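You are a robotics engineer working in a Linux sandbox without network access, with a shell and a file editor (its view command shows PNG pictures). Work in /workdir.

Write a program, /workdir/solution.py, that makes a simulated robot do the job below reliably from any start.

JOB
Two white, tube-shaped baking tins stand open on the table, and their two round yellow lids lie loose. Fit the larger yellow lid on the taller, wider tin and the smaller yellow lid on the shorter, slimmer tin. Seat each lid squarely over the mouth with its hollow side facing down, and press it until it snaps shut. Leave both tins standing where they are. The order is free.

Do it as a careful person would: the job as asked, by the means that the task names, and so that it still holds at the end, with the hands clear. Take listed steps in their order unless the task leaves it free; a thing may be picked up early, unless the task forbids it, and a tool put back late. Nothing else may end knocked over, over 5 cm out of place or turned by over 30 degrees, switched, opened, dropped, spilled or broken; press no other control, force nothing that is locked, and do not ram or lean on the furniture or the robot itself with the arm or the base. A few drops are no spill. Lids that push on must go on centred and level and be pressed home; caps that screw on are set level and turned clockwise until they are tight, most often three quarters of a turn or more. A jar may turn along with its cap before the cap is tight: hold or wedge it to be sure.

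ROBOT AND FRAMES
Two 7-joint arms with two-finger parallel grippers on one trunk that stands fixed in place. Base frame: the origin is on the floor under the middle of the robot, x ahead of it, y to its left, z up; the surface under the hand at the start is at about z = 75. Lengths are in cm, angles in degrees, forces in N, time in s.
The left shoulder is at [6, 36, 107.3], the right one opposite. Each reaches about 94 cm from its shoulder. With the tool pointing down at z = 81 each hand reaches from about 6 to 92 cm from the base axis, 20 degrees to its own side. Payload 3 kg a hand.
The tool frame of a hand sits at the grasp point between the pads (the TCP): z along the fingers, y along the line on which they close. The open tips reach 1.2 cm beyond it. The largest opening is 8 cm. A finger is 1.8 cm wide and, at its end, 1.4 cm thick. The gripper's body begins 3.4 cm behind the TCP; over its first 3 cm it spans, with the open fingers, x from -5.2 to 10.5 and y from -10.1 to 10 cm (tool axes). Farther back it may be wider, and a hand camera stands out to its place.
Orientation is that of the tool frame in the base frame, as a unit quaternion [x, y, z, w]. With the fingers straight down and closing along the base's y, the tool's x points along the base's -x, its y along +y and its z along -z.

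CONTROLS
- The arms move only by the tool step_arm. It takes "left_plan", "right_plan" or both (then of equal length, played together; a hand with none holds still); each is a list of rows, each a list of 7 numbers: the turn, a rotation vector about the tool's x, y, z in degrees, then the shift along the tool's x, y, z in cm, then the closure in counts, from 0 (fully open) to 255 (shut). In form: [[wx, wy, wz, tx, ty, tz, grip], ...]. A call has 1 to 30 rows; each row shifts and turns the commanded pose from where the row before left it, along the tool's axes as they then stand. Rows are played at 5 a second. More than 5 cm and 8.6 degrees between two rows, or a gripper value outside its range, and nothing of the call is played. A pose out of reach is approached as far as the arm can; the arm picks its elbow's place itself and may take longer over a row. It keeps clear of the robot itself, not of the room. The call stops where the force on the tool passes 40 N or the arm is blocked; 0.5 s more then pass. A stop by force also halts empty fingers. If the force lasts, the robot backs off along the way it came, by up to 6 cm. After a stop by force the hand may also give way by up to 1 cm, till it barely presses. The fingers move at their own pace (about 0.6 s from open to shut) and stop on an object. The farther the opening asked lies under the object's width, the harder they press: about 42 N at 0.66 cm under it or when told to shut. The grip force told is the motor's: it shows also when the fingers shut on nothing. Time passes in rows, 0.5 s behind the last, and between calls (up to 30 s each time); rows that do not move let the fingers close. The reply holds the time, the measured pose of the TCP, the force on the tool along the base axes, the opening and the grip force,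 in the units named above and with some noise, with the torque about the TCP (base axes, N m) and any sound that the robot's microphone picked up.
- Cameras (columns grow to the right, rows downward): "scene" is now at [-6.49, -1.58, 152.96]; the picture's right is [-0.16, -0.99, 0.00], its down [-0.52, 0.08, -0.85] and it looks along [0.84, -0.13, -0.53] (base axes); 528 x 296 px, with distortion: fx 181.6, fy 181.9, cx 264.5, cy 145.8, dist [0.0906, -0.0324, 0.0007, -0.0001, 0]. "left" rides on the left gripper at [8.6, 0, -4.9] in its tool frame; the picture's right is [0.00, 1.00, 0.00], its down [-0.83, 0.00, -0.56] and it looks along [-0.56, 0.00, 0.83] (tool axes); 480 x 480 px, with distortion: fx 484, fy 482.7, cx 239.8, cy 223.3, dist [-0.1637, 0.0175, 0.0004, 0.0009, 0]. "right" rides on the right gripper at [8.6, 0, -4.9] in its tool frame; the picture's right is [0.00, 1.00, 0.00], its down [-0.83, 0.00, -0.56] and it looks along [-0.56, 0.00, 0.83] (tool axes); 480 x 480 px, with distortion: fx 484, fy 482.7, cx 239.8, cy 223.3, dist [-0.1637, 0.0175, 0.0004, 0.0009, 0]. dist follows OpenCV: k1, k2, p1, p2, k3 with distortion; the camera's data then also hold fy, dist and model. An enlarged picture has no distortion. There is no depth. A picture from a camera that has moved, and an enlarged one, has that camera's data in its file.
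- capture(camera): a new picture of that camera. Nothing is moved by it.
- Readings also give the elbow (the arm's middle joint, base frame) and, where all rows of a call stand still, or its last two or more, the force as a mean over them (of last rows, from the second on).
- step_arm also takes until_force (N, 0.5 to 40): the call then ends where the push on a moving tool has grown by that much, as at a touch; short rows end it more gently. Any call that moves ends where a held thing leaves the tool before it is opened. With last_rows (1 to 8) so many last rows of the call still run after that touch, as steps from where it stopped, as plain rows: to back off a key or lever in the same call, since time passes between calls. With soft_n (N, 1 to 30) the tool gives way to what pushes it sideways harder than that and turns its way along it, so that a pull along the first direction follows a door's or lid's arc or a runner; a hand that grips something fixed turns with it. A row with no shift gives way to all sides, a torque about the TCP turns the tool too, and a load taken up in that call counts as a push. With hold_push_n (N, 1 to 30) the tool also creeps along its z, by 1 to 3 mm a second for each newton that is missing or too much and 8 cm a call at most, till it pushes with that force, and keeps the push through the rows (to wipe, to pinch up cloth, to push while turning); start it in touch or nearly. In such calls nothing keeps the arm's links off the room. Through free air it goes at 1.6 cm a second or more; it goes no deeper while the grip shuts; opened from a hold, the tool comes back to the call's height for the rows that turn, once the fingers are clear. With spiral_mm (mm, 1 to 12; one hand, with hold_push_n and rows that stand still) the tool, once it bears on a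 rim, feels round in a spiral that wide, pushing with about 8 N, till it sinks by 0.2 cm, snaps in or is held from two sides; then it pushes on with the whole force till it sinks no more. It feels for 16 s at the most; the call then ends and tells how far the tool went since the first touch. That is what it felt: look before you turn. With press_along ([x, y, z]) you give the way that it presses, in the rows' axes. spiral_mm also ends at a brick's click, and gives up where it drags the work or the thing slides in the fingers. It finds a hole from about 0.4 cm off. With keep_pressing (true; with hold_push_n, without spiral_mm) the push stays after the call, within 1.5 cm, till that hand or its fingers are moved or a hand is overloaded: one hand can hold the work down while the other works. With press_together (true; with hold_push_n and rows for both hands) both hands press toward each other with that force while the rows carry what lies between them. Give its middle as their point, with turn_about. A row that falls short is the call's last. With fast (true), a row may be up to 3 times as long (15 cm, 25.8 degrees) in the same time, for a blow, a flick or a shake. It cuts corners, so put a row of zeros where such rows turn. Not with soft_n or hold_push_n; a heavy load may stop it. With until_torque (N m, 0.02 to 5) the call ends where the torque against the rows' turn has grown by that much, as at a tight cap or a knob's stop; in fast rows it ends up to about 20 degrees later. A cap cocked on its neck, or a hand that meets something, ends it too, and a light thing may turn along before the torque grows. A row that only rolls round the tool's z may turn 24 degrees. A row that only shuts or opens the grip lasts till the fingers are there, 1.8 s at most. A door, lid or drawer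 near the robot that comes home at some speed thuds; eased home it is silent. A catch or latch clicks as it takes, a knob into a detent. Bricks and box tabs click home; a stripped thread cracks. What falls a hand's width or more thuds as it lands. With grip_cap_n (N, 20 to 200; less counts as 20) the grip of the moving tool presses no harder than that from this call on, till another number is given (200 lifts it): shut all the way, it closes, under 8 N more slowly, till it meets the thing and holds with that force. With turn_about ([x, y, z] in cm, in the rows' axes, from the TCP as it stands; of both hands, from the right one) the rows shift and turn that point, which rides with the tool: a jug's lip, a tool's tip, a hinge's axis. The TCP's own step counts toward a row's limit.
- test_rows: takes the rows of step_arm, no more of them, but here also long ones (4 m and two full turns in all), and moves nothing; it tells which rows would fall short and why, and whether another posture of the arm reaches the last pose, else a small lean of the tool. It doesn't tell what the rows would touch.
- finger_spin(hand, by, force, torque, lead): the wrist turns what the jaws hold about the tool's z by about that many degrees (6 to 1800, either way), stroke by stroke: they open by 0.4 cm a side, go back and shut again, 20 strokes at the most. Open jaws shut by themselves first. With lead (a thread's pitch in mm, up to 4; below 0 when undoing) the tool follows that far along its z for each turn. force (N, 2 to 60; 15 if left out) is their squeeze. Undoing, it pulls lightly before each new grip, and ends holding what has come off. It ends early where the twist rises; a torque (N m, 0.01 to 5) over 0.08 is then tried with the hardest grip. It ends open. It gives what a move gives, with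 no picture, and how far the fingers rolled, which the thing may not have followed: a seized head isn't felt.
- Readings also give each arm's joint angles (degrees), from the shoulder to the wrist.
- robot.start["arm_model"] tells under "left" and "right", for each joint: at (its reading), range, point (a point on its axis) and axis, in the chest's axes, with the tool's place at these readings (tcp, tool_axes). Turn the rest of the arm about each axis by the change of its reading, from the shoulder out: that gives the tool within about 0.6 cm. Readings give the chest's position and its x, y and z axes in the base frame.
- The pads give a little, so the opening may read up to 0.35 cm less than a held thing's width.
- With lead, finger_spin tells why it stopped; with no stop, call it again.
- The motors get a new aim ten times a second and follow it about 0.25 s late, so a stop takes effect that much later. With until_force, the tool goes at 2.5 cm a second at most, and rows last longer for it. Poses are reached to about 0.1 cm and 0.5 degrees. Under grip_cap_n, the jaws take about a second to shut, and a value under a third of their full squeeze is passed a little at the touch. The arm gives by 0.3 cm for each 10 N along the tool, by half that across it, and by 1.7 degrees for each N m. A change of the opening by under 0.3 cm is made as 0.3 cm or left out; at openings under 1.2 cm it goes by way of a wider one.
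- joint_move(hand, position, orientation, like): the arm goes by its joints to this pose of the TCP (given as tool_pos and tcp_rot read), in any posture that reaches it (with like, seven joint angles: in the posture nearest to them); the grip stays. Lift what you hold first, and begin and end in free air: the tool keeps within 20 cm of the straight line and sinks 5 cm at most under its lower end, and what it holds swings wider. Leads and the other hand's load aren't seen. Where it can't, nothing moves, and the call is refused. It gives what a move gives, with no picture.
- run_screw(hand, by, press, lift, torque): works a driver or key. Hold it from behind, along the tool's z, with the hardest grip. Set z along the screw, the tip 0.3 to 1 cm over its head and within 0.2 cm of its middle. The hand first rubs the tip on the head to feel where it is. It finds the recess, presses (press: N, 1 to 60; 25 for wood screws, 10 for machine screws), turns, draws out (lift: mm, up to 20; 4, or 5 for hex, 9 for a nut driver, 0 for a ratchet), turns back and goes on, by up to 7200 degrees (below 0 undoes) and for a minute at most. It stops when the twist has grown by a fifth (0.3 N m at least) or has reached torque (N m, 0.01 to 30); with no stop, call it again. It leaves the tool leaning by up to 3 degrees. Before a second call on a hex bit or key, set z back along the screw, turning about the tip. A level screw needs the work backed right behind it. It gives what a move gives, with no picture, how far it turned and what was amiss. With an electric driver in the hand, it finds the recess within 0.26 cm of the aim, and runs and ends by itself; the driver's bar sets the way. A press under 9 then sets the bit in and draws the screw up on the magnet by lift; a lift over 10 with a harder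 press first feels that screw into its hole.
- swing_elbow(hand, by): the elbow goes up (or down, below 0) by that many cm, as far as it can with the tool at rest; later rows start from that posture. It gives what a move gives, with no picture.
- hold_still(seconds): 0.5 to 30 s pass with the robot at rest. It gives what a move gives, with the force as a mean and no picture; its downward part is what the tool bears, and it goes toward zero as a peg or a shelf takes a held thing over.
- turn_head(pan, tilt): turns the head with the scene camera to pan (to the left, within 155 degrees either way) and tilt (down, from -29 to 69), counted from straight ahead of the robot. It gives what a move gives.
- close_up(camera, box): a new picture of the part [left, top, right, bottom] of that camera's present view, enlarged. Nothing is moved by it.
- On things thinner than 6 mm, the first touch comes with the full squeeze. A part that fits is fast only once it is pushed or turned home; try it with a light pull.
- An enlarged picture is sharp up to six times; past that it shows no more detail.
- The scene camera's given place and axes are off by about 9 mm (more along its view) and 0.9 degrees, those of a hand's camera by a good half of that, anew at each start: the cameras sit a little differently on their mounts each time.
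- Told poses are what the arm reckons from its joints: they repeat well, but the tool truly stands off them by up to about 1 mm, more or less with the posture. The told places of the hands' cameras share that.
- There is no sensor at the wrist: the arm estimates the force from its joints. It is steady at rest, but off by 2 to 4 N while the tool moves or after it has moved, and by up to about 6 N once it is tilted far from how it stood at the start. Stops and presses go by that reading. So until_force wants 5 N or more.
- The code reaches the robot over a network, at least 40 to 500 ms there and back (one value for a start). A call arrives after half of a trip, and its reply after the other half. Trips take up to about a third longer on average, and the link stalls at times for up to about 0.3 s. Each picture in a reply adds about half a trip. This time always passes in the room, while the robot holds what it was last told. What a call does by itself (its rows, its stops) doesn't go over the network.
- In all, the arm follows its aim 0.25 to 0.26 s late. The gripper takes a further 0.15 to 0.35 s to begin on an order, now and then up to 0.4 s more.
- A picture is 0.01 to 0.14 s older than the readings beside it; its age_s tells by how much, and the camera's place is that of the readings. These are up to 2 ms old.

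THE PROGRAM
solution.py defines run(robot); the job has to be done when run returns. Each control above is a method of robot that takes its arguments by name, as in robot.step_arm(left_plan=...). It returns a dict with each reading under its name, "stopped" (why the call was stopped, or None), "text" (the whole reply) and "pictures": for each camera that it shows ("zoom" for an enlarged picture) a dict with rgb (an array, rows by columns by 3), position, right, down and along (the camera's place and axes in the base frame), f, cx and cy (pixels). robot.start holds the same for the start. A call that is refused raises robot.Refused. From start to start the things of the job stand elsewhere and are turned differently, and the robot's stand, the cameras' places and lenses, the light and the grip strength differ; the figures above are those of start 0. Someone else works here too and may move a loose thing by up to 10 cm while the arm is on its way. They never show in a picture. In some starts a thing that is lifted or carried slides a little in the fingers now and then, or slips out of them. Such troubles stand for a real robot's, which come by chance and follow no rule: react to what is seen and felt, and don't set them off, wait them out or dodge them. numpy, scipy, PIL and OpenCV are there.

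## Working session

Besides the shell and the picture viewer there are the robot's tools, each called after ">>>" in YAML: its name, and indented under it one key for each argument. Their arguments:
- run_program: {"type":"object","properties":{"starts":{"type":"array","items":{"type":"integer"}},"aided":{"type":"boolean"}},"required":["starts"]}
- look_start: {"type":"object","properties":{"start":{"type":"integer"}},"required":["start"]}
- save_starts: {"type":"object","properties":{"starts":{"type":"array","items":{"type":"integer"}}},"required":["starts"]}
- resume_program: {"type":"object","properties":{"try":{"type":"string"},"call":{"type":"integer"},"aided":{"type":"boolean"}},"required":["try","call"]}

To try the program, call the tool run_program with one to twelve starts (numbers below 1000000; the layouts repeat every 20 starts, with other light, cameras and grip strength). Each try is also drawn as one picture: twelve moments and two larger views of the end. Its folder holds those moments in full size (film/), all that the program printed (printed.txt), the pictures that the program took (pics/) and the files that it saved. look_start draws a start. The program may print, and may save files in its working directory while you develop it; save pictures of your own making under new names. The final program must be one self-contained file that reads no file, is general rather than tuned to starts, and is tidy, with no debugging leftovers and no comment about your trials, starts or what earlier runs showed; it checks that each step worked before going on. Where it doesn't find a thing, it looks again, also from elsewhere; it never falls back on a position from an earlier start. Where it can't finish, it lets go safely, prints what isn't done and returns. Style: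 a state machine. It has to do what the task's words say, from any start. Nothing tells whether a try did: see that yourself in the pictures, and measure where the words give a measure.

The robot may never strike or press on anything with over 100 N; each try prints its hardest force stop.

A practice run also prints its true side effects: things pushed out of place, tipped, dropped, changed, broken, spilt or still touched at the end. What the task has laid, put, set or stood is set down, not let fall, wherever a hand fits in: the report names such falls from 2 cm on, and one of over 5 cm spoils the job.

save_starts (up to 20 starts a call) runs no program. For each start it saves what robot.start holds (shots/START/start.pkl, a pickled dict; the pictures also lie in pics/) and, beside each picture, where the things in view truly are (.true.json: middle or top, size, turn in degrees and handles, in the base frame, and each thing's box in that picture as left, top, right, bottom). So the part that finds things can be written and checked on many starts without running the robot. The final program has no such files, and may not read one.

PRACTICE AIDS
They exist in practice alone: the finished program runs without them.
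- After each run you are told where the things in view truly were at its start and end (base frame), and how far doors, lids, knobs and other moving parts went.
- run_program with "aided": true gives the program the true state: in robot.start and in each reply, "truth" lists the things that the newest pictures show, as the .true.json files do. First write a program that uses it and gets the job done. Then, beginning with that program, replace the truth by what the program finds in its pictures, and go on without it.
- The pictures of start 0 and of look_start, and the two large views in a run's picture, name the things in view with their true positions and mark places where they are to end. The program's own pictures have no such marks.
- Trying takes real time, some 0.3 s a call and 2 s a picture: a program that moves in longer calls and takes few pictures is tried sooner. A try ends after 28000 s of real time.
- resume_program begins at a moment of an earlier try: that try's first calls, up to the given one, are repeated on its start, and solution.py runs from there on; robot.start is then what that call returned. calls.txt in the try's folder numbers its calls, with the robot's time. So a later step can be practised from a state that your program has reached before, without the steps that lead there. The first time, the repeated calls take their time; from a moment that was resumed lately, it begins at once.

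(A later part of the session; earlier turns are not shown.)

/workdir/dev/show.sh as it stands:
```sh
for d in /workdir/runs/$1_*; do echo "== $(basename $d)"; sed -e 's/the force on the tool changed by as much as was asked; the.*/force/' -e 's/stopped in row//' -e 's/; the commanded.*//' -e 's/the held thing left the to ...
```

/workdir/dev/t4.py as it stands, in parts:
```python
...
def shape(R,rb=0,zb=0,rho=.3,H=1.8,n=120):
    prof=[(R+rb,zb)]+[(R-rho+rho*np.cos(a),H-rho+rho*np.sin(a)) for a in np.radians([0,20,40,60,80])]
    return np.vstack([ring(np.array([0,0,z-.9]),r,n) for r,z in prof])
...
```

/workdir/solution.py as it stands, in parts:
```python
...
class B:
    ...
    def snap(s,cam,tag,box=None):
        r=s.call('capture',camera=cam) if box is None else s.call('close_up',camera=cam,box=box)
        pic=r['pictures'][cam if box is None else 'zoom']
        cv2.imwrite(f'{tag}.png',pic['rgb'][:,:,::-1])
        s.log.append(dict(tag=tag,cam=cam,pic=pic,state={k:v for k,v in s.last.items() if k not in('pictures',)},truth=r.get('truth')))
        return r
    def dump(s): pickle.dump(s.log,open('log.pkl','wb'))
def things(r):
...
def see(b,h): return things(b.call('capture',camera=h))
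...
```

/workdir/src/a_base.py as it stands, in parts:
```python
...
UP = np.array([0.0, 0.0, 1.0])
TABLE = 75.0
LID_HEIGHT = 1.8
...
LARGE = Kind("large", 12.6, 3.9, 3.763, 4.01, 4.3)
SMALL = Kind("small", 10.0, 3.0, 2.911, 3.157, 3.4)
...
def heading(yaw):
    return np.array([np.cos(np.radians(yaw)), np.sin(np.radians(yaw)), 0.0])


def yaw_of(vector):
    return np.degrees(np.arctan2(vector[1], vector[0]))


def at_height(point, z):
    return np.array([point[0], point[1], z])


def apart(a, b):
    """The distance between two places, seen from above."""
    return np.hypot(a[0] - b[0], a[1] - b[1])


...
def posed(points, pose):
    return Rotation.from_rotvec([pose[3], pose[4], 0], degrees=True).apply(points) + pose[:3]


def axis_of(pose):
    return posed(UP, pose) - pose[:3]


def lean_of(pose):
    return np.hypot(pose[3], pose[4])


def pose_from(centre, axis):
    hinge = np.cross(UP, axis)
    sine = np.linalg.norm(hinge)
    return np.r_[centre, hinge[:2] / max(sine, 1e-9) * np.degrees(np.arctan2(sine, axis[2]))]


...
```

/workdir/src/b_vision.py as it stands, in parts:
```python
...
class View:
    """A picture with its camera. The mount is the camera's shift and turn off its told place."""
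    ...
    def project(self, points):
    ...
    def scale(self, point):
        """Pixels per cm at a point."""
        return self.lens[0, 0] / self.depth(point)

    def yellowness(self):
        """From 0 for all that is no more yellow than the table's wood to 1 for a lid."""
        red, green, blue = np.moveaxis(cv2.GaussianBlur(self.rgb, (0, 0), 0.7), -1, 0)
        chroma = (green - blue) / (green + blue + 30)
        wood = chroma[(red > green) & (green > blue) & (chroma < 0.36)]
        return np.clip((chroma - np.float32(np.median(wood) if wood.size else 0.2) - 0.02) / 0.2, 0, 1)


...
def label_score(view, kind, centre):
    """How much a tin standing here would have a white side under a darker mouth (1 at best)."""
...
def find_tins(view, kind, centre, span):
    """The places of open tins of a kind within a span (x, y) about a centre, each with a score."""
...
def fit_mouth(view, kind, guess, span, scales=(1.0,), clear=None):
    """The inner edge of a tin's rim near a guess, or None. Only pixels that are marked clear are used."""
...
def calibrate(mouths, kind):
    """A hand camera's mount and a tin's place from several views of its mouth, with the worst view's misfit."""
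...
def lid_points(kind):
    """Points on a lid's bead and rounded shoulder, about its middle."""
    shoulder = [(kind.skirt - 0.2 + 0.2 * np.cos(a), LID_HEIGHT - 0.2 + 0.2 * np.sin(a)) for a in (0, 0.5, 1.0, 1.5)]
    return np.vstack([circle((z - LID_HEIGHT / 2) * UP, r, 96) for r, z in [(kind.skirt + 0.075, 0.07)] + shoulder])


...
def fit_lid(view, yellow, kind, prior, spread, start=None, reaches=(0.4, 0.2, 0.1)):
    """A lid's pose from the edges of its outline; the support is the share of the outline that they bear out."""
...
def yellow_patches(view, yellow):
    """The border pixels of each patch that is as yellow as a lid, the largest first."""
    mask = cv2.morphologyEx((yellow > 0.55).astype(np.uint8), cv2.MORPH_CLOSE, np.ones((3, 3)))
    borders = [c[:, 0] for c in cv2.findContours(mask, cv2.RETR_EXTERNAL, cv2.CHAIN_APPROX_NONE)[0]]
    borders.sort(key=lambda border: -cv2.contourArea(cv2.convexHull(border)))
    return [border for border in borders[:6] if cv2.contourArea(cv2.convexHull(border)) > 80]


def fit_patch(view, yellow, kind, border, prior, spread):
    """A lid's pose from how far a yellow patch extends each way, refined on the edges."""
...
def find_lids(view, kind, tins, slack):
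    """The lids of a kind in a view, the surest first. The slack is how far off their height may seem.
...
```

```bash
cd /workdir; grep -h -o "heard:[^']*" runs/0*/out.txt | sort | uniq -c; cat > src/c_arm.py <<'E'
# ---------------------------------------------------------------- moving

OPEN, SHUT = 0, 255
CAMERA = np.array([8.6, 0.0, -4.9])     # in the tool frame
TIP = 1.2                               # how far the fingers reach beyond the TCP
TRAVEL = 96.0                           # a height of the TCP that passes over all on the table


class Interrupted(Exception):
    """A move ended for another reason than a touch that was asked for."""


class Pose(namedtuple("Pose", "place yaw tilt")):
    """The fingers point down, raised toward the yaw by the tilt; the camera rides behind them and looks that way."""

    @property
    def rotation(self):
        ahead, tilt = heading(self.yaw), np.radians(self.tilt)
        z = np.sin(tilt) * ahead - np.cos(tilt) * UP
        x = -np.cos(tilt) * ahead - np.sin(tilt) * UP
        return np.column_stack([x, np.cross(z, x), z])

    def shifted(self, by):
        return self._replace(place=self.place + by)

    def at(self, z):
        return self._replace(place=at_height(self.place, z))


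def bringing(tool_point, target, yaw, tilt):
    """The pose that brings a point that rides with the tool to a target."""
    pose = Pose(np.asarray(target, float), yaw, tilt)
    return pose.shifted(-pose.rotation @ tool_point)


def viewing(target, yaw, tilt, distance, angle=31.0):
    """The pose from which the hand's camera sees a target at an angle off the fingers' direction."""
    sight = np.array([-np.sin(np.radians(angle)), 0, np.cos(np.radians(angle))])
    return bringing(CAMERA + distance * sight, target, yaw, tilt)


def shell(*spans):
    """Points on the faces of a box."""
    grid = np.stack(np.meshgrid(*[np.linspace(a, b, int((b - a) / 1.2) + 2) for a, b in spans], indexing="ij"), -1)
    outer = np.ones(grid.shape[:3], bool)
    outer[1:-1, 1:-1, 1:-1] = False
    return grid[outer]


BODY = np.vstack([shell((-3.2, 3.2), (-10.2, 10.2), (-10, -3.4)), shell((-5.3, 5), (-5.5, 5.5), (-16, -5.5)),
                  shell((3, 10.6), (-3, 3), (-12, -3.4)), shell((-5, 5), (-5, 5), (-27, -16))])
FINGER = shell((-1.1, 1.1), (0, 2.6), (-3.4, TIP))
Post = namedtuple("Post", "centre radius top")


def clearance(pose, opening, posts):
    """The least room between the hand and some upright round things."""
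    finger = FINGER + [0, opening / 2, 0]
    points = np.vstack([BODY, finger, finger * [1, -1, 1]]) @ pose.rotation.T + pose.place
    return min((np.maximum(np.linalg.norm(points[:, :2] - post.centre[:2], axis=1) - post.radius,
                           points[:, 2] - post.top).min() for post in posts), default=np.inf)


class Arm:
    def __init__(self, robot, side):
        self.robot, self.side = robot, side
        self.sign = 1 if side == "left" else -1
        self.shoulder = np.array(robot.start["chest position"]) + [6, 36 * self.sign, 0]
        self.mount = np.zeros(6)
        self.closure = OPEN
        self.snapped = False
        self.reply = robot.start
        self.aim = Pose(self.place, 0.0, 0.0)
        self.aim_here()

    @property
    def place(self):
        return np.array(self.reply[self.side + "_tool_pos"])

    @property
    def rotation(self):
        return Rotation.from_quat(self.reply[self.side + "_tcp_rot"]).as_matrix()

    @property
    def width(self):
        return self.reply[self.side + "_width"]

    @property
    def squeeze(self):
        return self.reply[self.side + "_grip_force"]

    @property
    def error(self):
        """How far the hand stands off its aim."""
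        return self.place - self.aim.place

    def bearing(self, point):
        return yaw_of(point - self.shoulder)

    def reaches(self, pose):
        """Whether the wrist is within the length of upper arm and forearm, with a little to spare."""
        z = pose.rotation[:, 2]
        wrist = pose.place - 20.7 * z - self.shoulder
        return np.hypot(wrist @ z, np.linalg.norm(wrist - (wrist @ z) * z) - 8.8) < 70.9

    def aim_here(self):
        """Take the measured pose as the commanded one, as the robot does after a stop."""
        self.aim_rotation = rotation = self.rotation
        yaw = self.aim.yaw + (yaw_of(rotation[:, 1]) - 90 - self.aim.yaw + 180) % 360 - 180
        tilt = np.degrees(np.arctan2(rotation[:, 2] @ heading(yaw), -rotation[2, 2]))
        self.aim = Pose(self.place, yaw, tilt)

    def play(self, rows, **options):
        """Play rows; tell whether they ended at the touch that was asked for."""
        for first in range(0, len(rows), 30):
            self.reply = self.robot.step_arm(**{self.side + "_plan": rows[first:first + 30]}, **options)
            self.snapped |= any(line.startswith("heard") and "snap" in line for line in self.reply["text"].split("\n"))
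            if self.reply["stopped"]:
                self.aim_here()
                if "as was asked" in self.reply["stopped"]:
                    return True
                raise Interrupted(self.reply["stopped"])
        return False

    def move(self, *poses, step=4.0, turn=7.5, **options):
        """Go through poses in straight lines; tell whether a touch ended the move."""
        rows = []
        for goal in poses:
            start = self.aim
            angle = np.hypot(goal.yaw - start.yaw, goal.tilt - start.tilt)
            count = int(max(np.linalg.norm(goal.place - start.place) / step, angle / turn)) + 1
            for share in np.arange(1, count + 1) / count:
                pose = Pose(*(a + (b - a) * share for a, b in zip(start, goal)))
                twist = Rotation.from_matrix(self.aim_rotation.T @ pose.rotation).as_rotvec(degrees=True)
                shift = self.aim_rotation.T @ (pose.place - self.aim.place)
                rows.append([*twist.tolist(), *shift.tolist(), self.closure])
                self.aim, self.aim_rotation = pose, pose.rotation
        touched = self.play(rows, **options)
        if not touched and np.linalg.norm(self.error) > 2.0:
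            self.aim_here()
            raise Interrupted("the hand fell short of its aim")
        return touched

    def descend(self, pose, step=1.0):
        """Go down to a pose that should be free, feeling for anything in the way."""
        if self.move(pose, step=step, until_force=8):
            raise Interrupted("the hand met something on its way down")

    def travel(self, pose):
        """Go up, across and down to a pose that lies above the tins."""
        level = max(TRAVEL, min(pose.place[2], self.aim.place[2]))
        stops = [self.aim.at(level)] if self.aim.place[2] < level - 0.1 else []
        if pose.place[2] < level:
            stops.append(pose.at(level))
        self.move(*stops, pose)

    def grip(self, closure, **options):
        self.closure = closure
        self.play([[0, 0, 0, 0, 0, 0, closure]] * 2, **options)

    def park(self):
        """Stand aside, out of the head's view of the table."""
        pose = Pose(np.array([48, 52 * self.sign, 110.0]), 0.0, 0.0)
        if np.linalg.norm(pose.place - self.aim.place) > 1:
            self.travel(pose)

    def look(self):
        return View(self.robot.capture(camera=self.side)["pictures"][self.side], self.mount)

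    def look_closely(self, target, radius):
        """An enlarged picture of what lies within a radius of a target."""
        view = self.look()
        size = np.array(view.rgb.shape[1::-1]) - 1.0
        half = min(radius * view.scale(target), size.min() / 2)
        middle = np.clip(view.project(target), half, size - half)
        box = np.r_[middle - half, middle + half].tolist()
        return View(self.robot.close_up(camera=self.side, box=box)["pictures"]["zoom"], self.mount)


E
cat > src/d_job.py <<'E'
# ---------------------------------------------------------------- the job

WORKSPACE = np.array([66.0, 0.0, TABLE]), (36.0, 62.0)      # its middle, and how far it extends in x and y
HOVER = 3.0             # a held lid waits this high over the rim
HOOK_TILT = 7.0         # the near side of a lid goes on first, lower by this angle
HOOK_GAP = 0.15         # it passes the rim this far outside
HOOK_DEPTH = 0.35
LEVEL = 6.0             # a lid that leans less than this can be pressed home


class State(Enum):
    CHOOSE = auto()
    SURVEY = auto()
    SEARCH = auto()
    PLAN = auto()
    MEASURE_TIN = auto()
    MEASURE_LID = auto()
    GRASP = auto()
    CARRY = auto()
    FOLLOW_TIN = auto()
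    SEAT = auto()
    INSPECT = auto()
    NUDGE = auto()
    PRESS = auto()
    DRAG = auto()
    FLIP = auto()
    PUT_DOWN = auto()
    RECOVER = auto()
    GIVE_UP = auto()
    FINISH = auto()
    DONE = auto()


VISITS = {State.SURVEY: 14, State.SEARCH: 4, State.MEASURE_TIN: 8, State.MEASURE_LID: 20, State.GRASP: 12,
          State.CARRY: 16, State.NUDGE: 12, State.PRESS: 5, State.DRAG: 6, State.FLIP: 4, State.RECOVER: 12}


class Job:
    """Each state is a method that does one step, checks it and gives the next state."""

    def __init__(self, robot):
        self.robot = robot
        self.arms = [Arm(robot, "left"), Arm(robot, "right")]
        self.arm = self.arms[0]
        self.waiting = [LARGE, SMALL]   # the large tin first: the small lid could fall into it
        self.closed = []
        self.tins = {}                  # the middle of each mouth, as last seen
        self.measured = {}              # for a tin, the arm whose camera has measured it
        self.kind = self.lid = None
        self.held = None                # the lid's middle and axis in the tool frame
        self.origin = None              # the pose in which it was picked up
        self.visits = Counter()
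        self.ruled_out = []             # places where a closer look found nothing
        self.obstacles = []

    def run(self):
        state = State.CHOOSE
        while state is not State.DONE:
            self.visits[state] += 1
            if self.visits[state] > VISITS.get(state, np.inf):
                state = State.GIVE_UP
            try:
                state = getattr(self, state.name.lower())()
            except (Interrupted, self.robot.Refused) as trouble:
                print(f"{state.name}: {trouble}")
                self.arm.aim_here()
                state = {State.GIVE_UP: State.CHOOSE, State.FINISH: State.DONE}.get(state, State.RECOVER)
        for kind in (LARGE, SMALL):
            print(f"The {kind.name} lid", "is pressed home." if kind in self.closed else "is NOT fitted.")

    # ------------------------------------------------------------ helpers

    @property
    def tin(self):
        return self.tins[self.kind]

    def posts(self, own_tin=True):
        """What the hand has to keep clear of; a tin that only the head has seen gets more room."""
        return self.obstacles + [Post(centre, kind.lid + (0 if kind in self.measured else 2.0), kind.rim + 0.5)
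                                 for kind, centre in self.tins.items() if own_tin or kind is not self.kind]

    def easiest(self, poses_for, towards, turns, tilts, opening=8.0, own_tin=True):
        """Of the poses for each yaw and tilt, the first that are all in reach and clear, or None."""
        bearing, posts = self.arm.bearing(towards), self.posts(own_tin)
        for turn, tilt in sorted(product(turns, tilts), key=lambda pair: abs(pair[0]) + 4 * pair[1]):
            poses = poses_for(bearing + turn, tilt)
            if all(map(self.arm.reaches, poses)) and all(clearance(p, opening, posts) > 0.5 for p in poses):
                return poses
        return None

    def stand_to_see(self, target, distance, turn=0.0, angle=31.0, least_tilt=0):
        poses = [viewing(target, self.arm.bearing(target) + turn, tilt, distance, angle)
                 for tilt in range(least_tilt, 46, 3)]
        pose = next(filter(self.arm.reaches, poses), None)
        if pose is not None:
            self.arm.closure = OPEN
            self.arm.travel(pose)
        return pose is not None

    def lid_is_on_tin(self):
        return apart(self.lid, self.tin) < 4.5 and self.lid[2] > self.kind.rim - 3

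    def holding(self):
        return self.held is not None and self.arm.squeeze > 4 and abs(self.arm.width - 2 * self.kind.skirt) < 0.8

    def rule_out(self, what, place):
        self.ruled_out.append((what, place))

    def allowed(self, what, place):
        return not any(what == other and apart(place, spot) < 3 for other, spot in self.ruled_out)

    def note_tins(self, view, centre, span):
        """Take the open tins that a view shows into the picture of the table."""
        for kind in (LARGE, SMALL):
            others = [place for other, place in self.tins.items() if other is not kind]
            known = self.tins.get(kind)
            found = [(score, place) for score, place in find_tins(view, kind, centre, span)
                     if score > 0.55 and self.allowed("tin", place) and all(apart(place, o) > 5.5 for o in others)
                     and (known is None or apart(place, known) < 15)]
            if found and kind not in self.closed:
                place = max(found, key=lambda candidate: candidate[0])[1]
                if known is None or apart(place, known) > 4:
                    self.tins[kind] = place
                    self.measured.pop(kind, None)

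    def note_lid(self, view, slack):
        """Take the present lid's pose from a view; tell whether it showed."""
        lids = [lid for lid in find_lids(view, self.kind, self.tins.values(), slack) if self.allowed("lid", lid.pose)]
        self.lid = lids[0].pose if lids else None
        return bool(lids)

    def head_view(self):
        """An enlarged picture of the workspace from the head."""
        self.robot.turn_head(pan=0, tilt=45)
        view = View(self.robot.capture(camera="scene")["pictures"]["scene"])
        middle, (_, half_width) = WORKSPACE
        size = np.array(view.rgb.shape[1::-1]) - 1.0
        half = size / size[0] * min(half_width * view.scale(middle) * 1.1, size[0] / 2)
        centre = np.clip(view.project(middle), half, size - half)
        box = np.r_[centre - half, centre + half].tolist()
        return View(self.robot.close_up(camera="scene", box=box)["pictures"]["zoom"])

    # ------------------------------------------------------------ finding

    def choose(self):
        if not self.waiting:
            return State.FINISH
        self.kind = self.waiting.pop(0)
        self.visits.clear()
        self.ruled_out.clear()
        for arm in self.arms:
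            arm.snapped = False
        return State.SURVEY

    def survey(self):
        """Find tins and lid roughly with the head's camera."""
        for self.arm in self.arms:
            self.arm.park()
        view = self.head_view()
        self.note_tins(view, *WORKSPACE)
        return State.PLAN if self.note_lid(view, 2.5) and self.kind in self.tins else State.SEARCH

    def search(self):
        """Look over the table from above with the hands' cameras for what the head doesn't see."""
        middle, _ = WORKSPACE
        spots = [middle + [x, y, 0] for x in (-18, 0, 18) for y in (-50, -25, 0, 25, 50)]
        if self.kind in self.tins:
            spots.sort(key=lambda spot: apart(spot, self.tin))
            spots.insert(0, at_height(self.tin, TABLE))
        self.ruled_out.clear()
        for spot in spots:
            self.take_arm(spot)
            if self.stand_to_see(spot, 44, angle=25):
                view = self.arm.look()
                self.note_tins(view, spot, (20, 25))
                if (self.lid is not None or self.note_lid(view, 2.0)) and self.kind in self.tins:
                    return State.PLAN
        return State.SURVEY

    def take_arm(self, *places):
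        """Work on with the arm that is nearest to these places, the other one aside."""
        nearest = min(self.arms, key=lambda arm: max(apart(place, arm.shoulder) for place in places))
        if nearest is not self.arm:
            self.arm.park()
            self.arm = nearest

    def plan(self):
        self.take_arm(self.lid, self.tin)
        if self.lid_is_on_tin():
            return State.INSPECT
        return State.MEASURE_LID if self.measured.get(self.kind) is self.arm else State.MEASURE_TIN

    def measure_tin(self):
        """See the mouth from several sides: that gives its place, and how the camera sits on the hand."""
        kind, arm = self.kind, self.arm
        mouths, centre = [], self.tin
        for turn, tilt, distance, angle in ((0, 9, 30, 31), (50, 0, 21, 31), (-50, 0, 21, 31), (0, 0, 17, 38)):
            if not self.stand_to_see(centre, distance, turn, angle, tilt):
                continue
            if mouths:
                mouth = fit_mouth(arm.look_closely(centre, kind.radius + 1.5), kind, centre, 1.5, (0.96, 1.0, 1.04))
            else:
                mouth = fit_mouth(arm.look(), kind, centre, 12.0, (0.95, 1.0, 1.05))
                if mouth is None or label_score(mouth.view, kind, mouth.centre) < 0.3:
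                    self.rule_out("tin", self.tins.pop(kind))
                    self.measured.pop(kind, None)
                    return State.SURVEY
            if mouth is not None:
                mouths.append(mouth)
                mount, centre, misfit = calibrate(mouths, kind)
                self.tins[kind] = centre
                if misfit > 0.06:
                    return State.MEASURE_TIN
                arm.mount = mount
        if len(mouths) < 3:
            return State.MEASURE_TIN
        self.measured[kind] = arm
        return State.MEASURE_LID

    def measure_lid(self):
        """See the lid from above and decide how to take it."""
        expected = self.lid
        if not self.stand_to_see(expected[:3], 29):
            return State.GIVE_UP
        if not self.note_lid(self.arm.look(), 1.2):
            self.rule_out("lid", expected)
            return State.SURVEY
        if apart(self.lid, expected) > 4:
            return State.PLAN
        if self.lid_is_on_tin():
            return State.INSPECT
        return State.GRASP if lean_of(self.lid) < LEVEL and self.grasp_poses() else State.DRAG

    # ------------------------------------------------------------ taking the lid to the tin

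    def grasp_poses(self):
        """The poses from which the lid is approached and in which it is held, or None."""
        top = self.lid[:3] + LID_HEIGHT / 2 * UP

        def poses_for(yaw, tilt):
            if self.kind is LARGE:
                return [Pose(top + (TIP - 0.35) * UP - back * heading(yaw), yaw, tilt) for back in (2.7, 1.15)]
            return [bringing([0.9 * (tilt > 0), 0, TIP], top - 1.55 * UP, yaw, tilt)
                    ._replace(place=top + (lowest_point(tilt) - 1.55) * UP - 0.65 * np.tan(np.radians(tilt)) * heading(yaw))]

        return self.easiest(poses_for, top, range(-120, 121, 10), [0] if self.kind is LARGE else [0, 6, 12, 18])

    def grasp(self):
        """Feel the lid's top, take hold of it and check the hold."""
        arm, kind = self.arm, self.kind
        hold = self.grasp_poses()[-1]
        arm.travel(hold.at(TRAVEL))
        arm.descend(hold.shifted(5.5 * UP))
        view, expected = arm.look(), self.lid
        lid = fit_lid(view, view.yellowness(), kind, expected, [1, 1, 0.3, 3, 3], reaches=(0.8, 0.4, 0.2, 0.1))
        if lid.support < 0.55 or apart(lid.pose, expected) > 1:
            return State.MEASURE_LID
        self.lid = lid.pose
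        top = self.feel_top(hold.yaw, hold.tilt)
        if top is None:
            return State.FLIP
        self.lid = np.r_[self.lid[:2], top - LID_HEIGHT / 2, 0, 0]
        poses = self.grasp_poses()
        if poses is None or abs(poses[-1].yaw - hold.yaw) > 15:
            return State.MEASURE_LID
        if kind is LARGE:
            self.take_by_crown(*poses)
        else:
            self.take_by_skirt(*poses)
        self.held = arm.rotation.T @ (self.lid[:3] - arm.place), arm.rotation.T @ UP
        self.origin = arm.aim
        if self.holding():
            return State.CARRY
        self.let_go()
        return State.MEASURE_LID

    def feel_top(self, yaw, tilt):
        """The height of the lid's top by touch, or None where the fingers sink into its hollow."""
        arm = self.arm
        tip = np.array([0.9 * (tilt > 0), 0, TIP])
        pose = bringing(tip, self.lid[:3] + LID_HEIGHT / 2 * UP - 0.8 * heading(yaw), yaw, tilt)
        arm.closure = 200
        arm.move(pose.shifted(1.0 * UP), step=1.0)
        touched = arm.move(pose.shifted(-1.0 * UP), step=0.2, until_force=5)
        top = (arm.place + arm.rotation @ tip)[2]
        arm.move(pose.shifted(1.0 * UP))
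        return top if touched and top > self.lid[2] + 0.2 else None

    def take_by_crown(self, approach, hold):
        """The large lid is wider than the jaws, but its crown is not: they slide up to it and rest on its shoulder."""
        arm = self.arm
        arm.closure = OPEN
        arm.move(approach.shifted(1.2 * UP), step=0.5)
        arm.move(approach.shifted(0.2 * UP), step=0.4)
        hold = hold.shifted(-0.7 * arm.error[2] * UP)
        arm.move(hold.shifted(0.2 * UP), step=0.3)
        arm.move(hold.shifted(-0.15 * UP))
        arm.grip(16)
        arm.grip(16)

    def take_by_skirt(self, hold):
        arm = self.arm
        arm.grip(OPEN)
        arm.move(hold.shifted(2.5 * UP))
        arm.descend(hold.shifted(-arm.error), step=0.5)
        arm.grip(60)
        arm.grip(60)

    def let_go(self):
        self.arm.grip(OPEN)
        self.held = None
        self.arm.move(self.arm.aim.shifted(3 * UP), step=1.5)

    def near_edge(self, yaw, tilt):
        """The point of the held lid, in the tool frame, that is to meet the tin's rim on the camera's side."""
        centre, axis = self.held
        backward = np.array([1.0, 0, 0]) - axis[0] * axis
        return centre + self.kind.radius * backward / np.linalg.norm(backward) - LID_HEIGHT / 2 * axis

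    def seating(self, yaw, lean, outside, height):
        """The pose that holds the lid at a lean, its near edge this far outside the rim and this high over it."""
        centre, axis = self.held
        backward = np.array([1.0, 0, 0]) - axis[0] * axis
        edge = centre + self.kind.radius * backward / np.linalg.norm(backward) - LID_HEIGHT / 2 * axis
        tilt = lean - np.degrees(np.arctan2(axis[0], -axis[2]))
        return bringing(edge, self.tin - (self.kind.radius + outside) * heading(yaw) + height * UP, yaw, tilt)

    def hook_way(self):
        """The yaw and the lid's lean for putting it on, or None."""
        for turn, lean in sorted(product(range(-120, 121, 10), np.arange(HOOK_TILT, 24, 1.0)),
                                 key=lambda pair: abs(pair[0]) + 4 * pair[1]):
            yaw = self.arm.bearing(self.tin) + turn
            poses = [self.seating(yaw, lean, -0.3, height) for height in (HOVER, -1.3)]
            if all(map(self.arm.reaches, poses)) and clearance(poses[1], 8.0, self.posts(own_tin=False)) > 0.5:
                return yaw, lean
        return None

    def carry(self):
        """Bring the lid over the tin and see both in one picture, till they are in line."""
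        arm = self.arm
        way = self.hook_way()
        if way is None:
            return State.PUT_DOWN
        hover = self.seating(*way, HOOK_GAP, HOVER)
        if apart(hover.place, arm.place) > 2:
            level = max(hover.place[2], LARGE.rim + 5.5)
            arm.move(arm.aim.at(level), hover.at(level), step=3.0)
        arm.move(hover, step=2.0)
        view = arm.look()
        lid = self.see_held_lid(view)
        if lid is None or not self.holding():
            return State.RECOVER
        self.held = arm.rotation.T @ (lid[:3] - arm.place), arm.rotation.T @ axis_of(lid)
        hidden = cv2.convexHull(view.project(posed(lid_points(self.kind) * 1.06, lid)).astype(np.int32))
        clear = cv2.fillConvexPoly(np.ones(view.rgb.shape[:2], np.float32), hidden, 0)
        mouth = fit_mouth(view, self.kind, self.tin, 1.5, clear=clear)
        if mouth is None:
            return State.FOLLOW_TIN
        self.tins[self.kind] = mouth.centre
        return State.SEAT if apart(self.seating(*way, HOOK_GAP, HOVER).place, hover.place) < 1.0 else State.CARRY

    def see_held_lid(self, view):
        """The pose of the lid in the fingers, where it may have slid, or None."""
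        arm, yellow = self.arm, view.yellowness()
        centre, axis = self.held
        prior = pose_from(arm.place + arm.rotation @ centre, arm.rotation @ axis)
        spread = [0.6, 0.6, 0.3, 3, 3]
        fits = [fit_lid(view, yellow, self.kind, prior, spread, reaches=(0.8, 0.4, 0.2, 0.1, 0.1))]
        fits += [fit_patch(view, yellow, self.kind, border, prior, [1, 1, 1, 10, 10])
                 for border in yellow_patches(view, yellow)[:1]]
        best = fits[0] if fits[0].support > fits[-1].support - 0.1 else fits[-1]
        return best.pose if best.support > 0.5 and np.linalg.norm(best.pose[:3] - prior[:3]) < 3 else None

    def follow_tin(self):
        """The tin isn't under the lid: draw back with the lid and find the tin with the head."""
        arm, before = self.arm, self.tin
        arm.travel(self.origin.at(TRAVEL))
        self.note_tins(self.head_view(), before, (16, 16))
        if apart(self.tin, before) > 1:
            way = self.hook_way()
            if way is not None:
                arm.travel(self.seating(*way, HOOK_GAP, 8.0))
                view = arm.look()
                mouth = fit_mouth(view, self.kind, self.tin, 4.0, clear=1 - view.yellowness())
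                if mouth is not None:
                    self.tins[self.kind] = mouth.centre
                    self.measured[self.kind] = arm
                    return State.CARRY
        self.measured.pop(self.kind, None)
        return State.PUT_DOWN

    def seat(self):
        """Hook the lid's near side over the rim, draw it up to the neck, level it and let it down."""
        arm = self.arm
        way = self.hook_way()
        if way is None:
            return State.PUT_DOWN
        yaw, lean = way
        arm.move(self.seating(yaw, lean, HOOK_GAP, 0.6), step=1.0)
        trim = -arm.error
        hook = [self.seating(yaw, lean, outside, -HOOK_DEPTH).shifted(trim) for outside in (HOOK_GAP, -0.15)]
        levelling = [self.seating(yaw, angle, -0.15, -HOOK_DEPTH).shifted(trim) for angle in np.arange(lean, 0, -1.0)]
        levelling = list(filter(arm.reaches, levelling))
        if not arm.move(*hook, *levelling, step=0.2, turn=1.5, until_force=6) and len(levelling) >= lean:
            arm.move(self.seating(yaw, 0, -0.1, -1.0).shifted(trim), step=0.2, until_force=6)
        self.let_go()
        return State.INSPECT

    def put_down(self):
        """Set the lid down where it came from."""
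        arm = self.arm
        arm.travel(self.origin.at(TRAVEL))
        arm.move(self.origin.shifted(0.1 * UP), step=0.5, until_force=6)
        self.let_go()
        return State.SURVEY

    # ------------------------------------------------------------ closing the tin

    def see_lid_on_tin(self):
        """Take the lid's pose from a look at the tin's top; tell whether it is there."""
        if not self.stand_to_see(self.tin, 24, least_tilt=6):
            return False
        return self.note_lid(self.arm.look_closely(self.tin, self.kind.lid + 3.5), 2.0) and self.lid_is_on_tin()

    def inspect(self):
        if not self.see_lid_on_tin():
            return State.SURVEY
        if lean_of(self.lid) > LEVEL or self.lid[2] > self.kind.rim + 0.3:
            return State.NUDGE
        self.tins[self.kind] = at_height(self.lid, self.kind.rim)
        if self.arm.snapped:
            self.closed.append(self.kind)
            return State.CHOOSE
        return State.PRESS

    def nudge(self):
        """A lid that hangs on one side: push that side in and up with the fingertips, till the other drops."""
        arm, kind, lid = self.arm, self.kind, self.lid
        beyond, rise = ((0.25, 1.0), (0.4, 1.4), (0.25, 0.0), (0.5, 0.5))[(self.visits[State.NUDGE] - 1) % 4]
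        axis = axis_of(lid)
        low = heading(yaw_of(axis if lean_of(lid) > LEVEL else lid[:3] - self.tin))
        outward = low - (low @ axis) * axis
        outward /= np.linalg.norm(outward)
        shoulder, bead = (lid[:3] + kind.lid * outward + height * axis for height in (0.6, -0.9))
        neck = min(self.tin @ low, bead @ low - kind.lid + 0.1)
        self.tins[kind] = at_height(lid[:3] + (neck - lid[:3] @ low) * low, kind.rim)

        def poses_for(yaw, tilt):
            half = 0.9 if abs(heading(yaw) @ low) > 0.7 else 1.4
            start = shoulder + (half + 0.6) * low + (TIP - 1.3) * UP
            end = at_height(self.tin + (kind.lid + half - beyond) * low, start[2] + rise)
            return [Pose(place, yaw, tilt) for place in (start, start - 0.7 * low, end)]

        turn = (yaw_of(low) - arm.bearing(self.tin) + 45) % 90 - 45
        poses = self.easiest(poses_for, self.tin, (turn, turn - 90, turn + 90), range(0, 42, 2), 0.0, own_tin=False)
        if poses is None:
            return State.GIVE_UP
        start, contact, end = poses
        arm.closure = SHUT
        arm.travel(start.at(kind.rim + 5))
        if not arm.move(start, step=0.5, until_force=8):
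            arm.move(contact, end, step=0.15, until_force=8)
        arm.move(arm.aim.shifted(0.8 * low), step=0.4)
        return State.INSPECT

    def press(self):
        """Press on the middle of the lid with shut fingers till it snaps."""
        arm = self.arm
        top = self.lid[:3] + LID_HEIGHT / 2 * UP

        def poses_for(yaw, tilt):
            return [bringing([0.85 * (tilt > 0), 0, TIP], top + height * UP, yaw, tilt) for height in (0.8, -1.8)]

        poses = self.easiest(poses_for, top, range(-90, 91, 15), range(0, 42, 2), 0.0, own_tin=False)
        if poses is None:
            return State.GIVE_UP
        above, below = poses
        arm.closure = SHUT
        arm.travel(above.shifted(3 * UP))
        arm.descend(above)
        arm.move(below, step=0.1, until_force=min(27 + 3 * self.visits[State.PRESS], 36))
        arm.move(above, step=1.0)
        return State.INSPECT

    # ------------------------------------------------------------ mishaps

    def drag(self):
        return State.GIVE_UP

    def flip(self):
        return State.GIVE_UP

    def recover(self):
        """After an unexpected stop: go on with a lid that is still held, else draw back and look again."""
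        arm = self.arm
        arm.play([[0, 0, 0, 0, 0, 0, arm.closure]] * 2)
        if self.holding():
            return State.PUT_DOWN
        self.let_go()
        return State.SURVEY

    def give_up(self):
        print(f"Giving up on the {self.kind.name} lid.")
        if self.holding():
            self.put_down()
        return State.CHOOSE

    def finish(self):
        for self.arm in self.arms:
            self.arm.closure = OPEN
            self.arm.park()
        return State.DONE


def run(robot):
    Job(robot).run()
E
python3 - <<'E'
s=open('/workdir/src/d_job.py').read()
a=s.index("            return [bringing([0.9 * (tilt > 0), 0, TIP], top - 1.55");b=s.index("        return self.easiest(poses_for, top, range(-120")
s=s[:a]+'''            pads = bringing([0, 0, 0.55], top, yaw, tilt)
            return [pads.at(bringing(lowest_tip(tilt), top - (LID_HEIGHT - 0.25) * UP, yaw, tilt).place[2])]

'''+s[b:]
a=s.index("    def near_edge(");b=s.index("    def seating(")
s=s[:a]+s[b:]
s=s.replace("np.array([0.9 * (tilt > 0), 0, TIP])","lowest_tip(tilt)").replace("[0.85 * (tilt > 0), 0, TIP]","lowest_tip(tilt)")
open('/workdir/src/d_job.py','w').write(s)
s=open('/workdir/src/c_arm.py').read()
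s=s.replace('''def viewing(''','''def lowest_tip(tilt):
    """The point of the fingertips, in the tool frame, that comes down first."""
    return np.array([0.85 * np.sign(tilt), 0, TIP])


def viewing(''')
open('/workdir/src/c_arm.py','w').write(s)
E
cat > dev/wrap.py <<'E'


# ======== dev wrapper
import builtins,pickle,traceback
OUT=open('out.txt','w')
def print(*a): builtins.print(*a,file=OUT,flush=True)
np.set_printoptions(precision=2,suppress=True,linewidth=170)
def _things(T):
    out={}
    if not T: return out
    if isinstance(T,dict):
        L=[]
        for v in T.values():
            if isinstance(v,list): L+=v
            elif isinstance(v,dict): L+=v.get('things',[])
        T=L
    for t in T:
        if 'size' not in t: continue
        if t['name']=='cocoa tin': out['T']=t
        if 'powder tin' in t['name']: out['t']=t
        if t['name']=='lid' and max(t['size'])>8.3: out['L']=t
        if t['name']=='lid' and 6.6<max(t['size'])<7.1: out['l']=t
    return out
class Spy:
    def __init__(s,robot):
        s.r=robot;s.start=robot.start;s.Refused=robot.Refused;s.log=[];s.state='';s.n=0;s.T={};s.notes=[];s.last=robot.start
    def __getattr__(s,name):
        def call(**k):
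            r=getattr(s.r,name)(**k);s.n+=1
            if 'left_tool_pos' in r: s.last=r
            if name in('capture','close_up'):
                s.T.update(_things(r.get('truth')))
                s.log.append(dict(tag=f'{len(s.log):02d}{s.state}',cam=k['camera'],pic=list(r['pictures'].values())[-1] if name=='close_up' else r['pictures'][k['camera']],truth=r.get('truth'),state={a:b for a,b in s.last.items() if a not in('pictures','truth','text')}))
            for l in r['text'].split('\n'):
                if l.startswith('heard'): s.notes.append(l[7:30])
            if r.get('stopped'): s.notes.append('touch' if 'asked' in r['stopped'] else r['stopped'][17:70])
            return r
        return call
def _wrap(st):
    f=getattr(Job,st.name.lower(),None)
    if f is None: return
    def g(self):
        sp=self.robot;sp.state=st.name;n0=sp.n;nxt=None
        try:
            nxt=f(self);return nxt
        finally:
            k=self.kind;a=self.arm;tk,lk=('T','L') if k is LARGE else ('t','l');x=''
            if st.name in('SURVEY','SEARCH','MEASURE_TIN','CARRY','FOLLOW_TIN') and k in self.tins:
                x+=f' tin {self.tin[:2]}'+(f' e{self.tin[:2]-sp.T[tk]["centre"][:2]}' if tk in sp.T else '')
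            if st.name in('SURVEY','SEARCH','MEASURE_LID','GRASP','INSPECT') and self.lid is not None:
                x+=f' lid {self.lid[:3]} {lean_of(self.lid):.0f}'+(f' e{self.lid[:3]-sp.T[lk]["centre"]} {sp.T[lk]["tilt"]}' if lk in sp.T and st.name!='SURVEY' else '')
            if st.name in('GRASP','CARRY') and self.held is not None:
                x+=f' held {self.held[0]} {np.degrees(self.held[1][:2]).round(1)} w{a.width} g{a.squeeze} y{a.aim.yaw:.0f} t{a.aim.tilt:.0f}'
                if st.name=='CARRY' and lk in sp.T: x+=f' e{a.rotation.T@(a.place+a.rotation@self.held[0]-sp.T[lk]["centre"])} {sp.T[lk]["tilt"]}'
            if st.name not in('CHOOSE','PLAN'): print(f'{n0}/{len(sp.log)} {tk}{a.side[0]} {st.name}>{nxt and nxt.name}{x}',*sp.notes)
            sp.notes.clear()
    setattr(Job,st.name.lower(),g)
for _s in State: _wrap(_s)
def run(robot):
    sp=Spy(robot)
    try: Job(sp).run()
    except Exception: print(traceback.format_exc())
    print('time',sp.last['time'])
    pickle.dump(sp.log,open('log.pkl','wb'))
    for e in sp.log: cv2.imwrite(e['tag']+'.png',e['pic']['rgb'][:,:,::-1])
E
cat > dev/build.sh <<'E'
cd /workdir; cat src/a_base.py src/b_vision.py src/c_arm.py src/d_job.py > final.py
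if [ "$1" = final ]; then cp final.py solution.py; else cat final.py dev/wrap.py $1 > solution.py; fi
python3 -m py_compile solution.py; python3 -m pyflakes final.py 2>/dev/null; wc -l final.py
E
bash dev/build.sh
```

```text
     17 heard: snap
1053 final.py
```

>>> run_program:
  starts: [80,85]
  aided: true

```text
start 80: the program ran to its end; ended at 146 s after 87 calls; force stops 0; side effects: none; picture: runs/026_start80/film.png
truly, at the start (base frame, cm): cocoa tin middle [78.7, -5.6, 81.3], turned 48.0 degrees; empty baking powder tin middle [68.4, -22.2, 80.0], turned -119.0 degrees; lid middle [65.0, 16.0, 75.9], turned -90.0 degrees; lid middle [63.0, -12.0, 75.9], turned -90.0 degrees; lid middle [87.0, 27.0, 85.3], turned -80.0 degrees; choc spread jar middle [87.0, 27.0, 80.5], turned -80.0 degrees; teaspoon middle [85.0, 15.0, 75.7], turned -15.0 degrees
truly, at the end (base frame, cm): cocoa tin middle [78.7, -5.6, 81.3], turned 48.0 degrees; empty baking powder tin middle [68.4, -22.2, 80.0], turned -119.0 degrees; lid middle [68.4, -22.2, 84.5], turned -60.0 degrees
truly, parts that move: kitchen scale tare button slides from 0 (shut) to 2 (open) mm: -0 at the start, -0 to -0 on the way, -0 at the end

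start 85: the program ran to its end; ended at 368 s after 217 calls; force stops 0; side effects: none; picture: runs/026_start85/film.png
truly, at the start (base frame, cm): cocoa tin middle [88.0, 11.2, 81.3], turned -149.0 degrees; empty baking powder tin middle [63.4, -22.9, 80.0], turned 39.0 degrees; lid middle [65.0, 26.0, 75.9], turned -90.0 degrees; lid middle [63.0, -2.0, 75.9], turned -90.0 degrees; lid middle [87.0, 37.0, 85.3], turned -80.0 degrees; choc spread jar middle [87.0, 37.0, 80.5], turned -80.0 degrees; teaspoon middle [85.0, 25.0, 75.7], turned -15.0 degrees
truly, at the end (base frame, cm): cocoa tin middle [88.0, 11.2, 81.3], turned -148.0 degrees; empty baking powder tin middle [63.5, -22.9, 80.0], turned 39.0 degrees; lid middle [63.5, -22.9, 84.5], turned -111.0 degrees
truly, parts that move: kitchen scale tare button slides from 0 (shut) to 2 (open) mm: -0 at the start, -0 to -0 on the way, -0 at the end
```

```bash
cd /workdir; bash dev/show.sh 026 200
```

```text
== 026_start80
0/2 Tr SURVEY>PLAN tin [76.5 -3. ] e[-2.2  2.6] lid [62.85 18.64 75.82] 0
5/9 Tr MEASURE_TIN>MEASURE_LID tin [78.69 -5.63] e[-0.01 -0.03]
16/10 Tr MEASURE_LID>GRASP lid [64.87 15.94 76.12] 0 e[-0.13 -0.06  0.22] 0
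18/11 Tr GRASP>CARRY lid [64.98 15.92 75.92] 0 e[-0.02 -0.08  0.02] 0 held [-1.13  0.02  1.8 ] [-0.5  0.1] w7.85 g16.7 y41 t0 touch
30/11 Tr CARRY>None tin [78.69 -5.63] e[-0.01 -0.03] held [-1.13  0.02  1.8 ] [-0.5  0.1] w7.45 g0.0 y38 t2 e[  0.16  -4.42 -15.99] 0 thud (right hand): LOST; the comma
CARRY:  8 (right hand): LOST
31/11 Tr RECOVER>SURVEY
34/13 Tr SURVEY>PLAN tin [78.69 -5.63] e[-0.01 -0.03] lid [65.28 19.85 75.64] 0
38/14 Tr MEASURE_LID>DRAG lid [67.15 17.01 76.15] 0 e[-0.15 -0.09  0.25] 0
40/14 Tr DRAG>GIVE_UP
Giving up on the large lid.
40/14 Tr GIVE_UP>CHOOSE
40/16 tr SURVEY>PLAN tin [ 66.25 -19.75] e[-2.15  2.45] lid [60.36 -9.47 76.55] 0
44/23 tr MEASURE_TIN>MEASURE_LID tin [ 68.37 -22.23] e[-0.03 -0.03]
55/24 tr MEASURE_LID>GRASP lid [ 62.79 -12.1   76.27] 0 e[-0.21 -0.1   0.37] 0
57/25 tr GRASP>CARRY lid [ 62.88 -11.99  75.92] 0 e[-0.12  0.01  0.02] 0 held [0.02 0.03 0.47] [ 0.1 -0.1] w6.73 g28.1 y-17 t0 touch
68/26 tr CARRY>SEAT tin [ 68.35 -22.23] e[-0.05 -0.03] held [-0.06  0.02  0.52] [ 0.7 -0.2] w6.73 g28.8 y12 t7 e[0.03 0.05 0.02] 7
71/26 tr SEAT>INSPECT
76/28 tr INSPECT>PRESS lid [ 68.38 -22.25  84.61] 0 e[-0.02 -0.05  0.01] 0
79/28 tr PRESS>INSPECT snap touch
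83/30 tr INSPECT>CHOOSE lid [ 68.38 -22.24  84.49] 0 e[-0.02 -0.04 -0.01] 0
86/30 tr FINISH>DONE
The large lid is NOT fitted.
The small lid is pressed home.
time 145.9
== 026_start85
0/2 Tr SURVEY>PLAN tin [90.25 12.  ] e[2.25 0.8 ] lid [66.36 27.08 76.21] 0
5/9 Tl MEASURE_TIN>MEASURE_LID tin [88.03 11.1 ] e[ 0.03 -0.1 ]
16/10 Tl MEASURE_LID>GRASP lid [64.98 25.93 76.1 ] 0 e[-0.02 -0.07  0.2 ] 0
18/11 Tl GRASP>CARRY lid [64.98 25.92 75.96] 0 e[-0.02 -0.08  0.06] 0 held [-1.11  0.07  1.78] [-0.6 -0.1] w7.86 g17.5 y-10 t0 touch
30/11 Tl CARRY>None tin [88.03 11.1 ] e[ 0.03 -0.1 ] held [-1.11  0.07  1.78] [-0.6 -0.1] w7.46 g0.0 y-10 t0 e[  0.03  -0.02 -11.72] 0 (left hand): LOST; the comman
CARRY:  5 (left hand): LOST
31/11 Tl RECOVER>SURVEY
34/13 Tr SURVEY>PLAN tin [88.03 11.1 ] e[ 0.03 -0.1 ] lid [68.01 27.85 76.2 ] 0
38/14 Tl MEASURE_LID>GRASP lid [66.57 26.67 76.19] 0 e[-0.03 -0.03  0.29] 0
40/15 Tl GRASP>CARRY lid [66.6  26.69 75.96] 0 e[ 0.   -0.01  0.06] 0 held [-1.03 -0.01  1.82] [-0.4 -0.1] w7.88 g17.9 y-9 t0 touch
52/15 Tl CARRY>None tin [88.03 11.1 ] e[ 0.03 -0.1 ] held [-1.03 -0.01  1.82] [-0.4 -0.1] w7.47 g0.1 y-9 t1 e[  0.02   0.01 -11.81] 0 (left hand): LOST; the comman
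CARRY:  5 (left hand): LOST
53/15 Tl RECOVER>SURVEY
56/17 Tr SURVEY>PLAN tin [88.03 11.1 ] e[ 0.03 -0.1 ] lid [68.46 27.82 76.27] 0
60/18 Tl MEASURE_LID>GRASP lid [67.09 26.68 76.17] 0 e[-0.01 -0.02  0.27] 0
62/19 Tl GRASP>CARRY lid [67.07 26.65 75.97] 0 e[-0.03 -0.05  0.07] 0 held [-1.16 -0.03  1.79] [-0.  -0.1] w7.88 g16.7 y-9 t0 touch
74/19 Tl CARRY>None tin [88.03 11.1 ] e[ 0.03 -0.1 ] held [-1.16 -0.03  1.79] [-0.  -0.1] w7.33 g0.1 y-9 t-0 e[  0.05  -0.07 -10.96] 0 (left hand): LOST; the comman
CARRY:  5 (left hand): LOST
75/19 Tl RECOVER>SURVEY
78/21 Tr SURVEY>PLAN tin [88.03 11.1 ] e[ 0.03 -0.1 ] lid [68.59 27.9  76.18] 0
82/22 Tl MEASURE_LID>GRASP lid [67.14 26.7  76.13] 0 e[-0.06 -0.1   0.23] 0
84/23 Tl GRASP>CARRY lid [67.12 26.68 75.97] 0 e[-0.08 -0.12  0.07] 0 held [-1.08  0.03  1.79] [-0.1  0. ] w7.85 g17.8 y-9 t0 touch
96/23 Tl CARRY>None tin [88.03 11.1 ] e[ 0.03 -0.1 ] held [-1.08  0.03  1.79] [-0.1  0. ] w7.26 g0.1 y-8 t0 e[  0.09  -0.15 -11.11] 0 (left hand): LOST; the comman
CARRY:  5 (left hand): LOST
97/23 Tl RECOVER>SURVEY
100/25 Tr SURVEY>PLAN tin [88.03 11.1 ] e[ 0.03 -0.1 ] lid [68.8  27.75 76.34] 0
104/26 Tl MEASURE_LID>GRASP lid [67.46 26.63 76.14] 0 e[-0.04 -0.07  0.24] 0
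106/27 Tl GRASP>CARRY lid [67.49 26.62 75.97] 0 e[-0.01 -0.08  0.07] 0 held [-1.12 -0.06  1.77] [-0.4 -0.1] w7.88 g17.3 y-9 t0 touch
118/27 Tl CARRY>None tin [88.03 11.1 ] e[ 0.03 -0.1 ] held [-1.12 -0.06  1.77] [-0.4 -0.1] w7.46 g0.0 y-9 t0 e[ -0.05  -0.11 -14.29] 0 (left hand): LOST; the comman
CARRY:  6 (left hand): LOST
119/27 Tl RECOVER>SURVEY
122/29 Tr SURVEY>PLAN tin [88.03 11.1 ] e[ 0.03 -0.1 ] lid [71.93 27.2  76.59] 0
126/30 Tl MEASURE_LID>GRASP lid [70.82 26.15 76.07] 0 e[ 0.02 -0.05  0.17] 0
128/31 Tl GRASP>CARRY lid [70.82 26.15 75.96] 0 e[ 0.02 -0.05  0.06] 0 held [-1.08  0.07  1.81] [-0.3  0. ] w7.88 g17.1 y-9 t0 touch
140/32 Tl CARRY>SEAT tin [88.03 11.11] e[ 0.03 -0.09] held [-1.42  0.    1.88] [ 1.2 -0.1] w7.88 g16.2 y-17 t14 e[-0.03 -0.06  0.06] 14
143/32 Tl SEAT>INSPECT
147/34 Tl INSPECT>NUDGE lid [87.82 11.18 87.87] 14 e[ 0.02 -0.12 -0.03] 14
150/34 Tl NUDGE>INSPECT
154/36 Tl INSPECT>PRESS lid [88.03 11.06 87.18] 0 e[-0.07 -0.14  0.08] 0
157/36 Tl PRESS>INSPECT snap
161/38 Tl INSPECT>CHOOSE lid [88.04 11.07 87.07] 0 e[ 0.04 -0.13  0.07] 0
164/40 tr SURVEY>PLAN tin [ 64.75 -22.5 ] e[1.35 0.4 ] lid [64.81 -1.45 75.46] 0
168/47 tr MEASURE_TIN>MEASURE_LID tin [ 63.42 -22.93] e[ 0.02 -0.03]
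179/48 tr MEASURE_LID>GRASP lid [62.99 -2.1  76.05] 0 e[-0.01 -0.1   0.15] 0
181/49 tr GRASP>CARRY lid [62.99 -2.06 75.91] 0 e[-0.01 -0.06  0.01] 0 held [0.09 0.07 0.62] [ 0.1 -0.1] w6.69 g27.4 y31 t0 touch
192/50 tr CARRY>SEAT tin [ 63.42 -22.92] e[ 0.02 -0.02] held [0.13 0.01 0.98] [ 0.7 -0.3] w6.66 g26.5 y13 t7 e[ 0.03 -0.07 -0.05] 7
195/50 tr SEAT>INSPECT touch
199/52 tr INSPECT>NUDGE lid [ 63.18 -22.95  85.44] 12 e[-0.02 -0.05  0.04] 12
202/52 tr NUDGE>INSPECT
206/54 tr INSPECT>PRESS lid [ 63.52 -22.94  85.14] 6 e[ 0.02 -0.04 -0.06] 7
209/54 tr PRESS>INSPECT snap
213/56 tr INSPECT>CHOOSE lid [ 63.45 -22.9   84.48] 0 e[-0.05  0.   -0.02] 0
216/56 tr FINISH>DONE
The large lid is pressed home.
The small lid is pressed home.
time 368.2
```

```bash
cd /workdir; cat > dev/x1.py <<'E'
_i=Job.__init__
def _init(self,robot):
    _i(self,robot);self.waiting=[LARGE]
Job.__init__=_init
VISITS[State.GRASP]=3
VISITS[State.INSPECT]=1
VISITS[State.NUDGE]=0
VISITS[State.PRESS]=0
E
bash dev/build.sh dev/x1.py; grep -c LOST runs/025_*/out.txt; grep -c "left the tool" runs/024_*/out.txt | tr '\n' ' '
```

```text
1053 final.py
runs/025_start6/out.txt:0
runs/025_start64/out.txt:0
runs/025_start65/out.txt:0
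runs/025_start77/out.txt:0
runs/025_start79/out.txt:0
runs/025_start9/out.txt:0
runs/024_start61/out.txt:2 runs/024_start62/out.txt:0 runs/024_start63/out.txt:0 runs/024_start64/out.txt:2 runs/024_start65/out.txt:2 runs/024_start67/out.txt:0 runs/024_start70/out.txt:0 runs/024_start73/out.txt:0 runs/024_start74/out.txt:0 runs/024_start77/out.txt:1 runs/024_start78/out.txt:1 runs/024_start79/out.txt:1 
```

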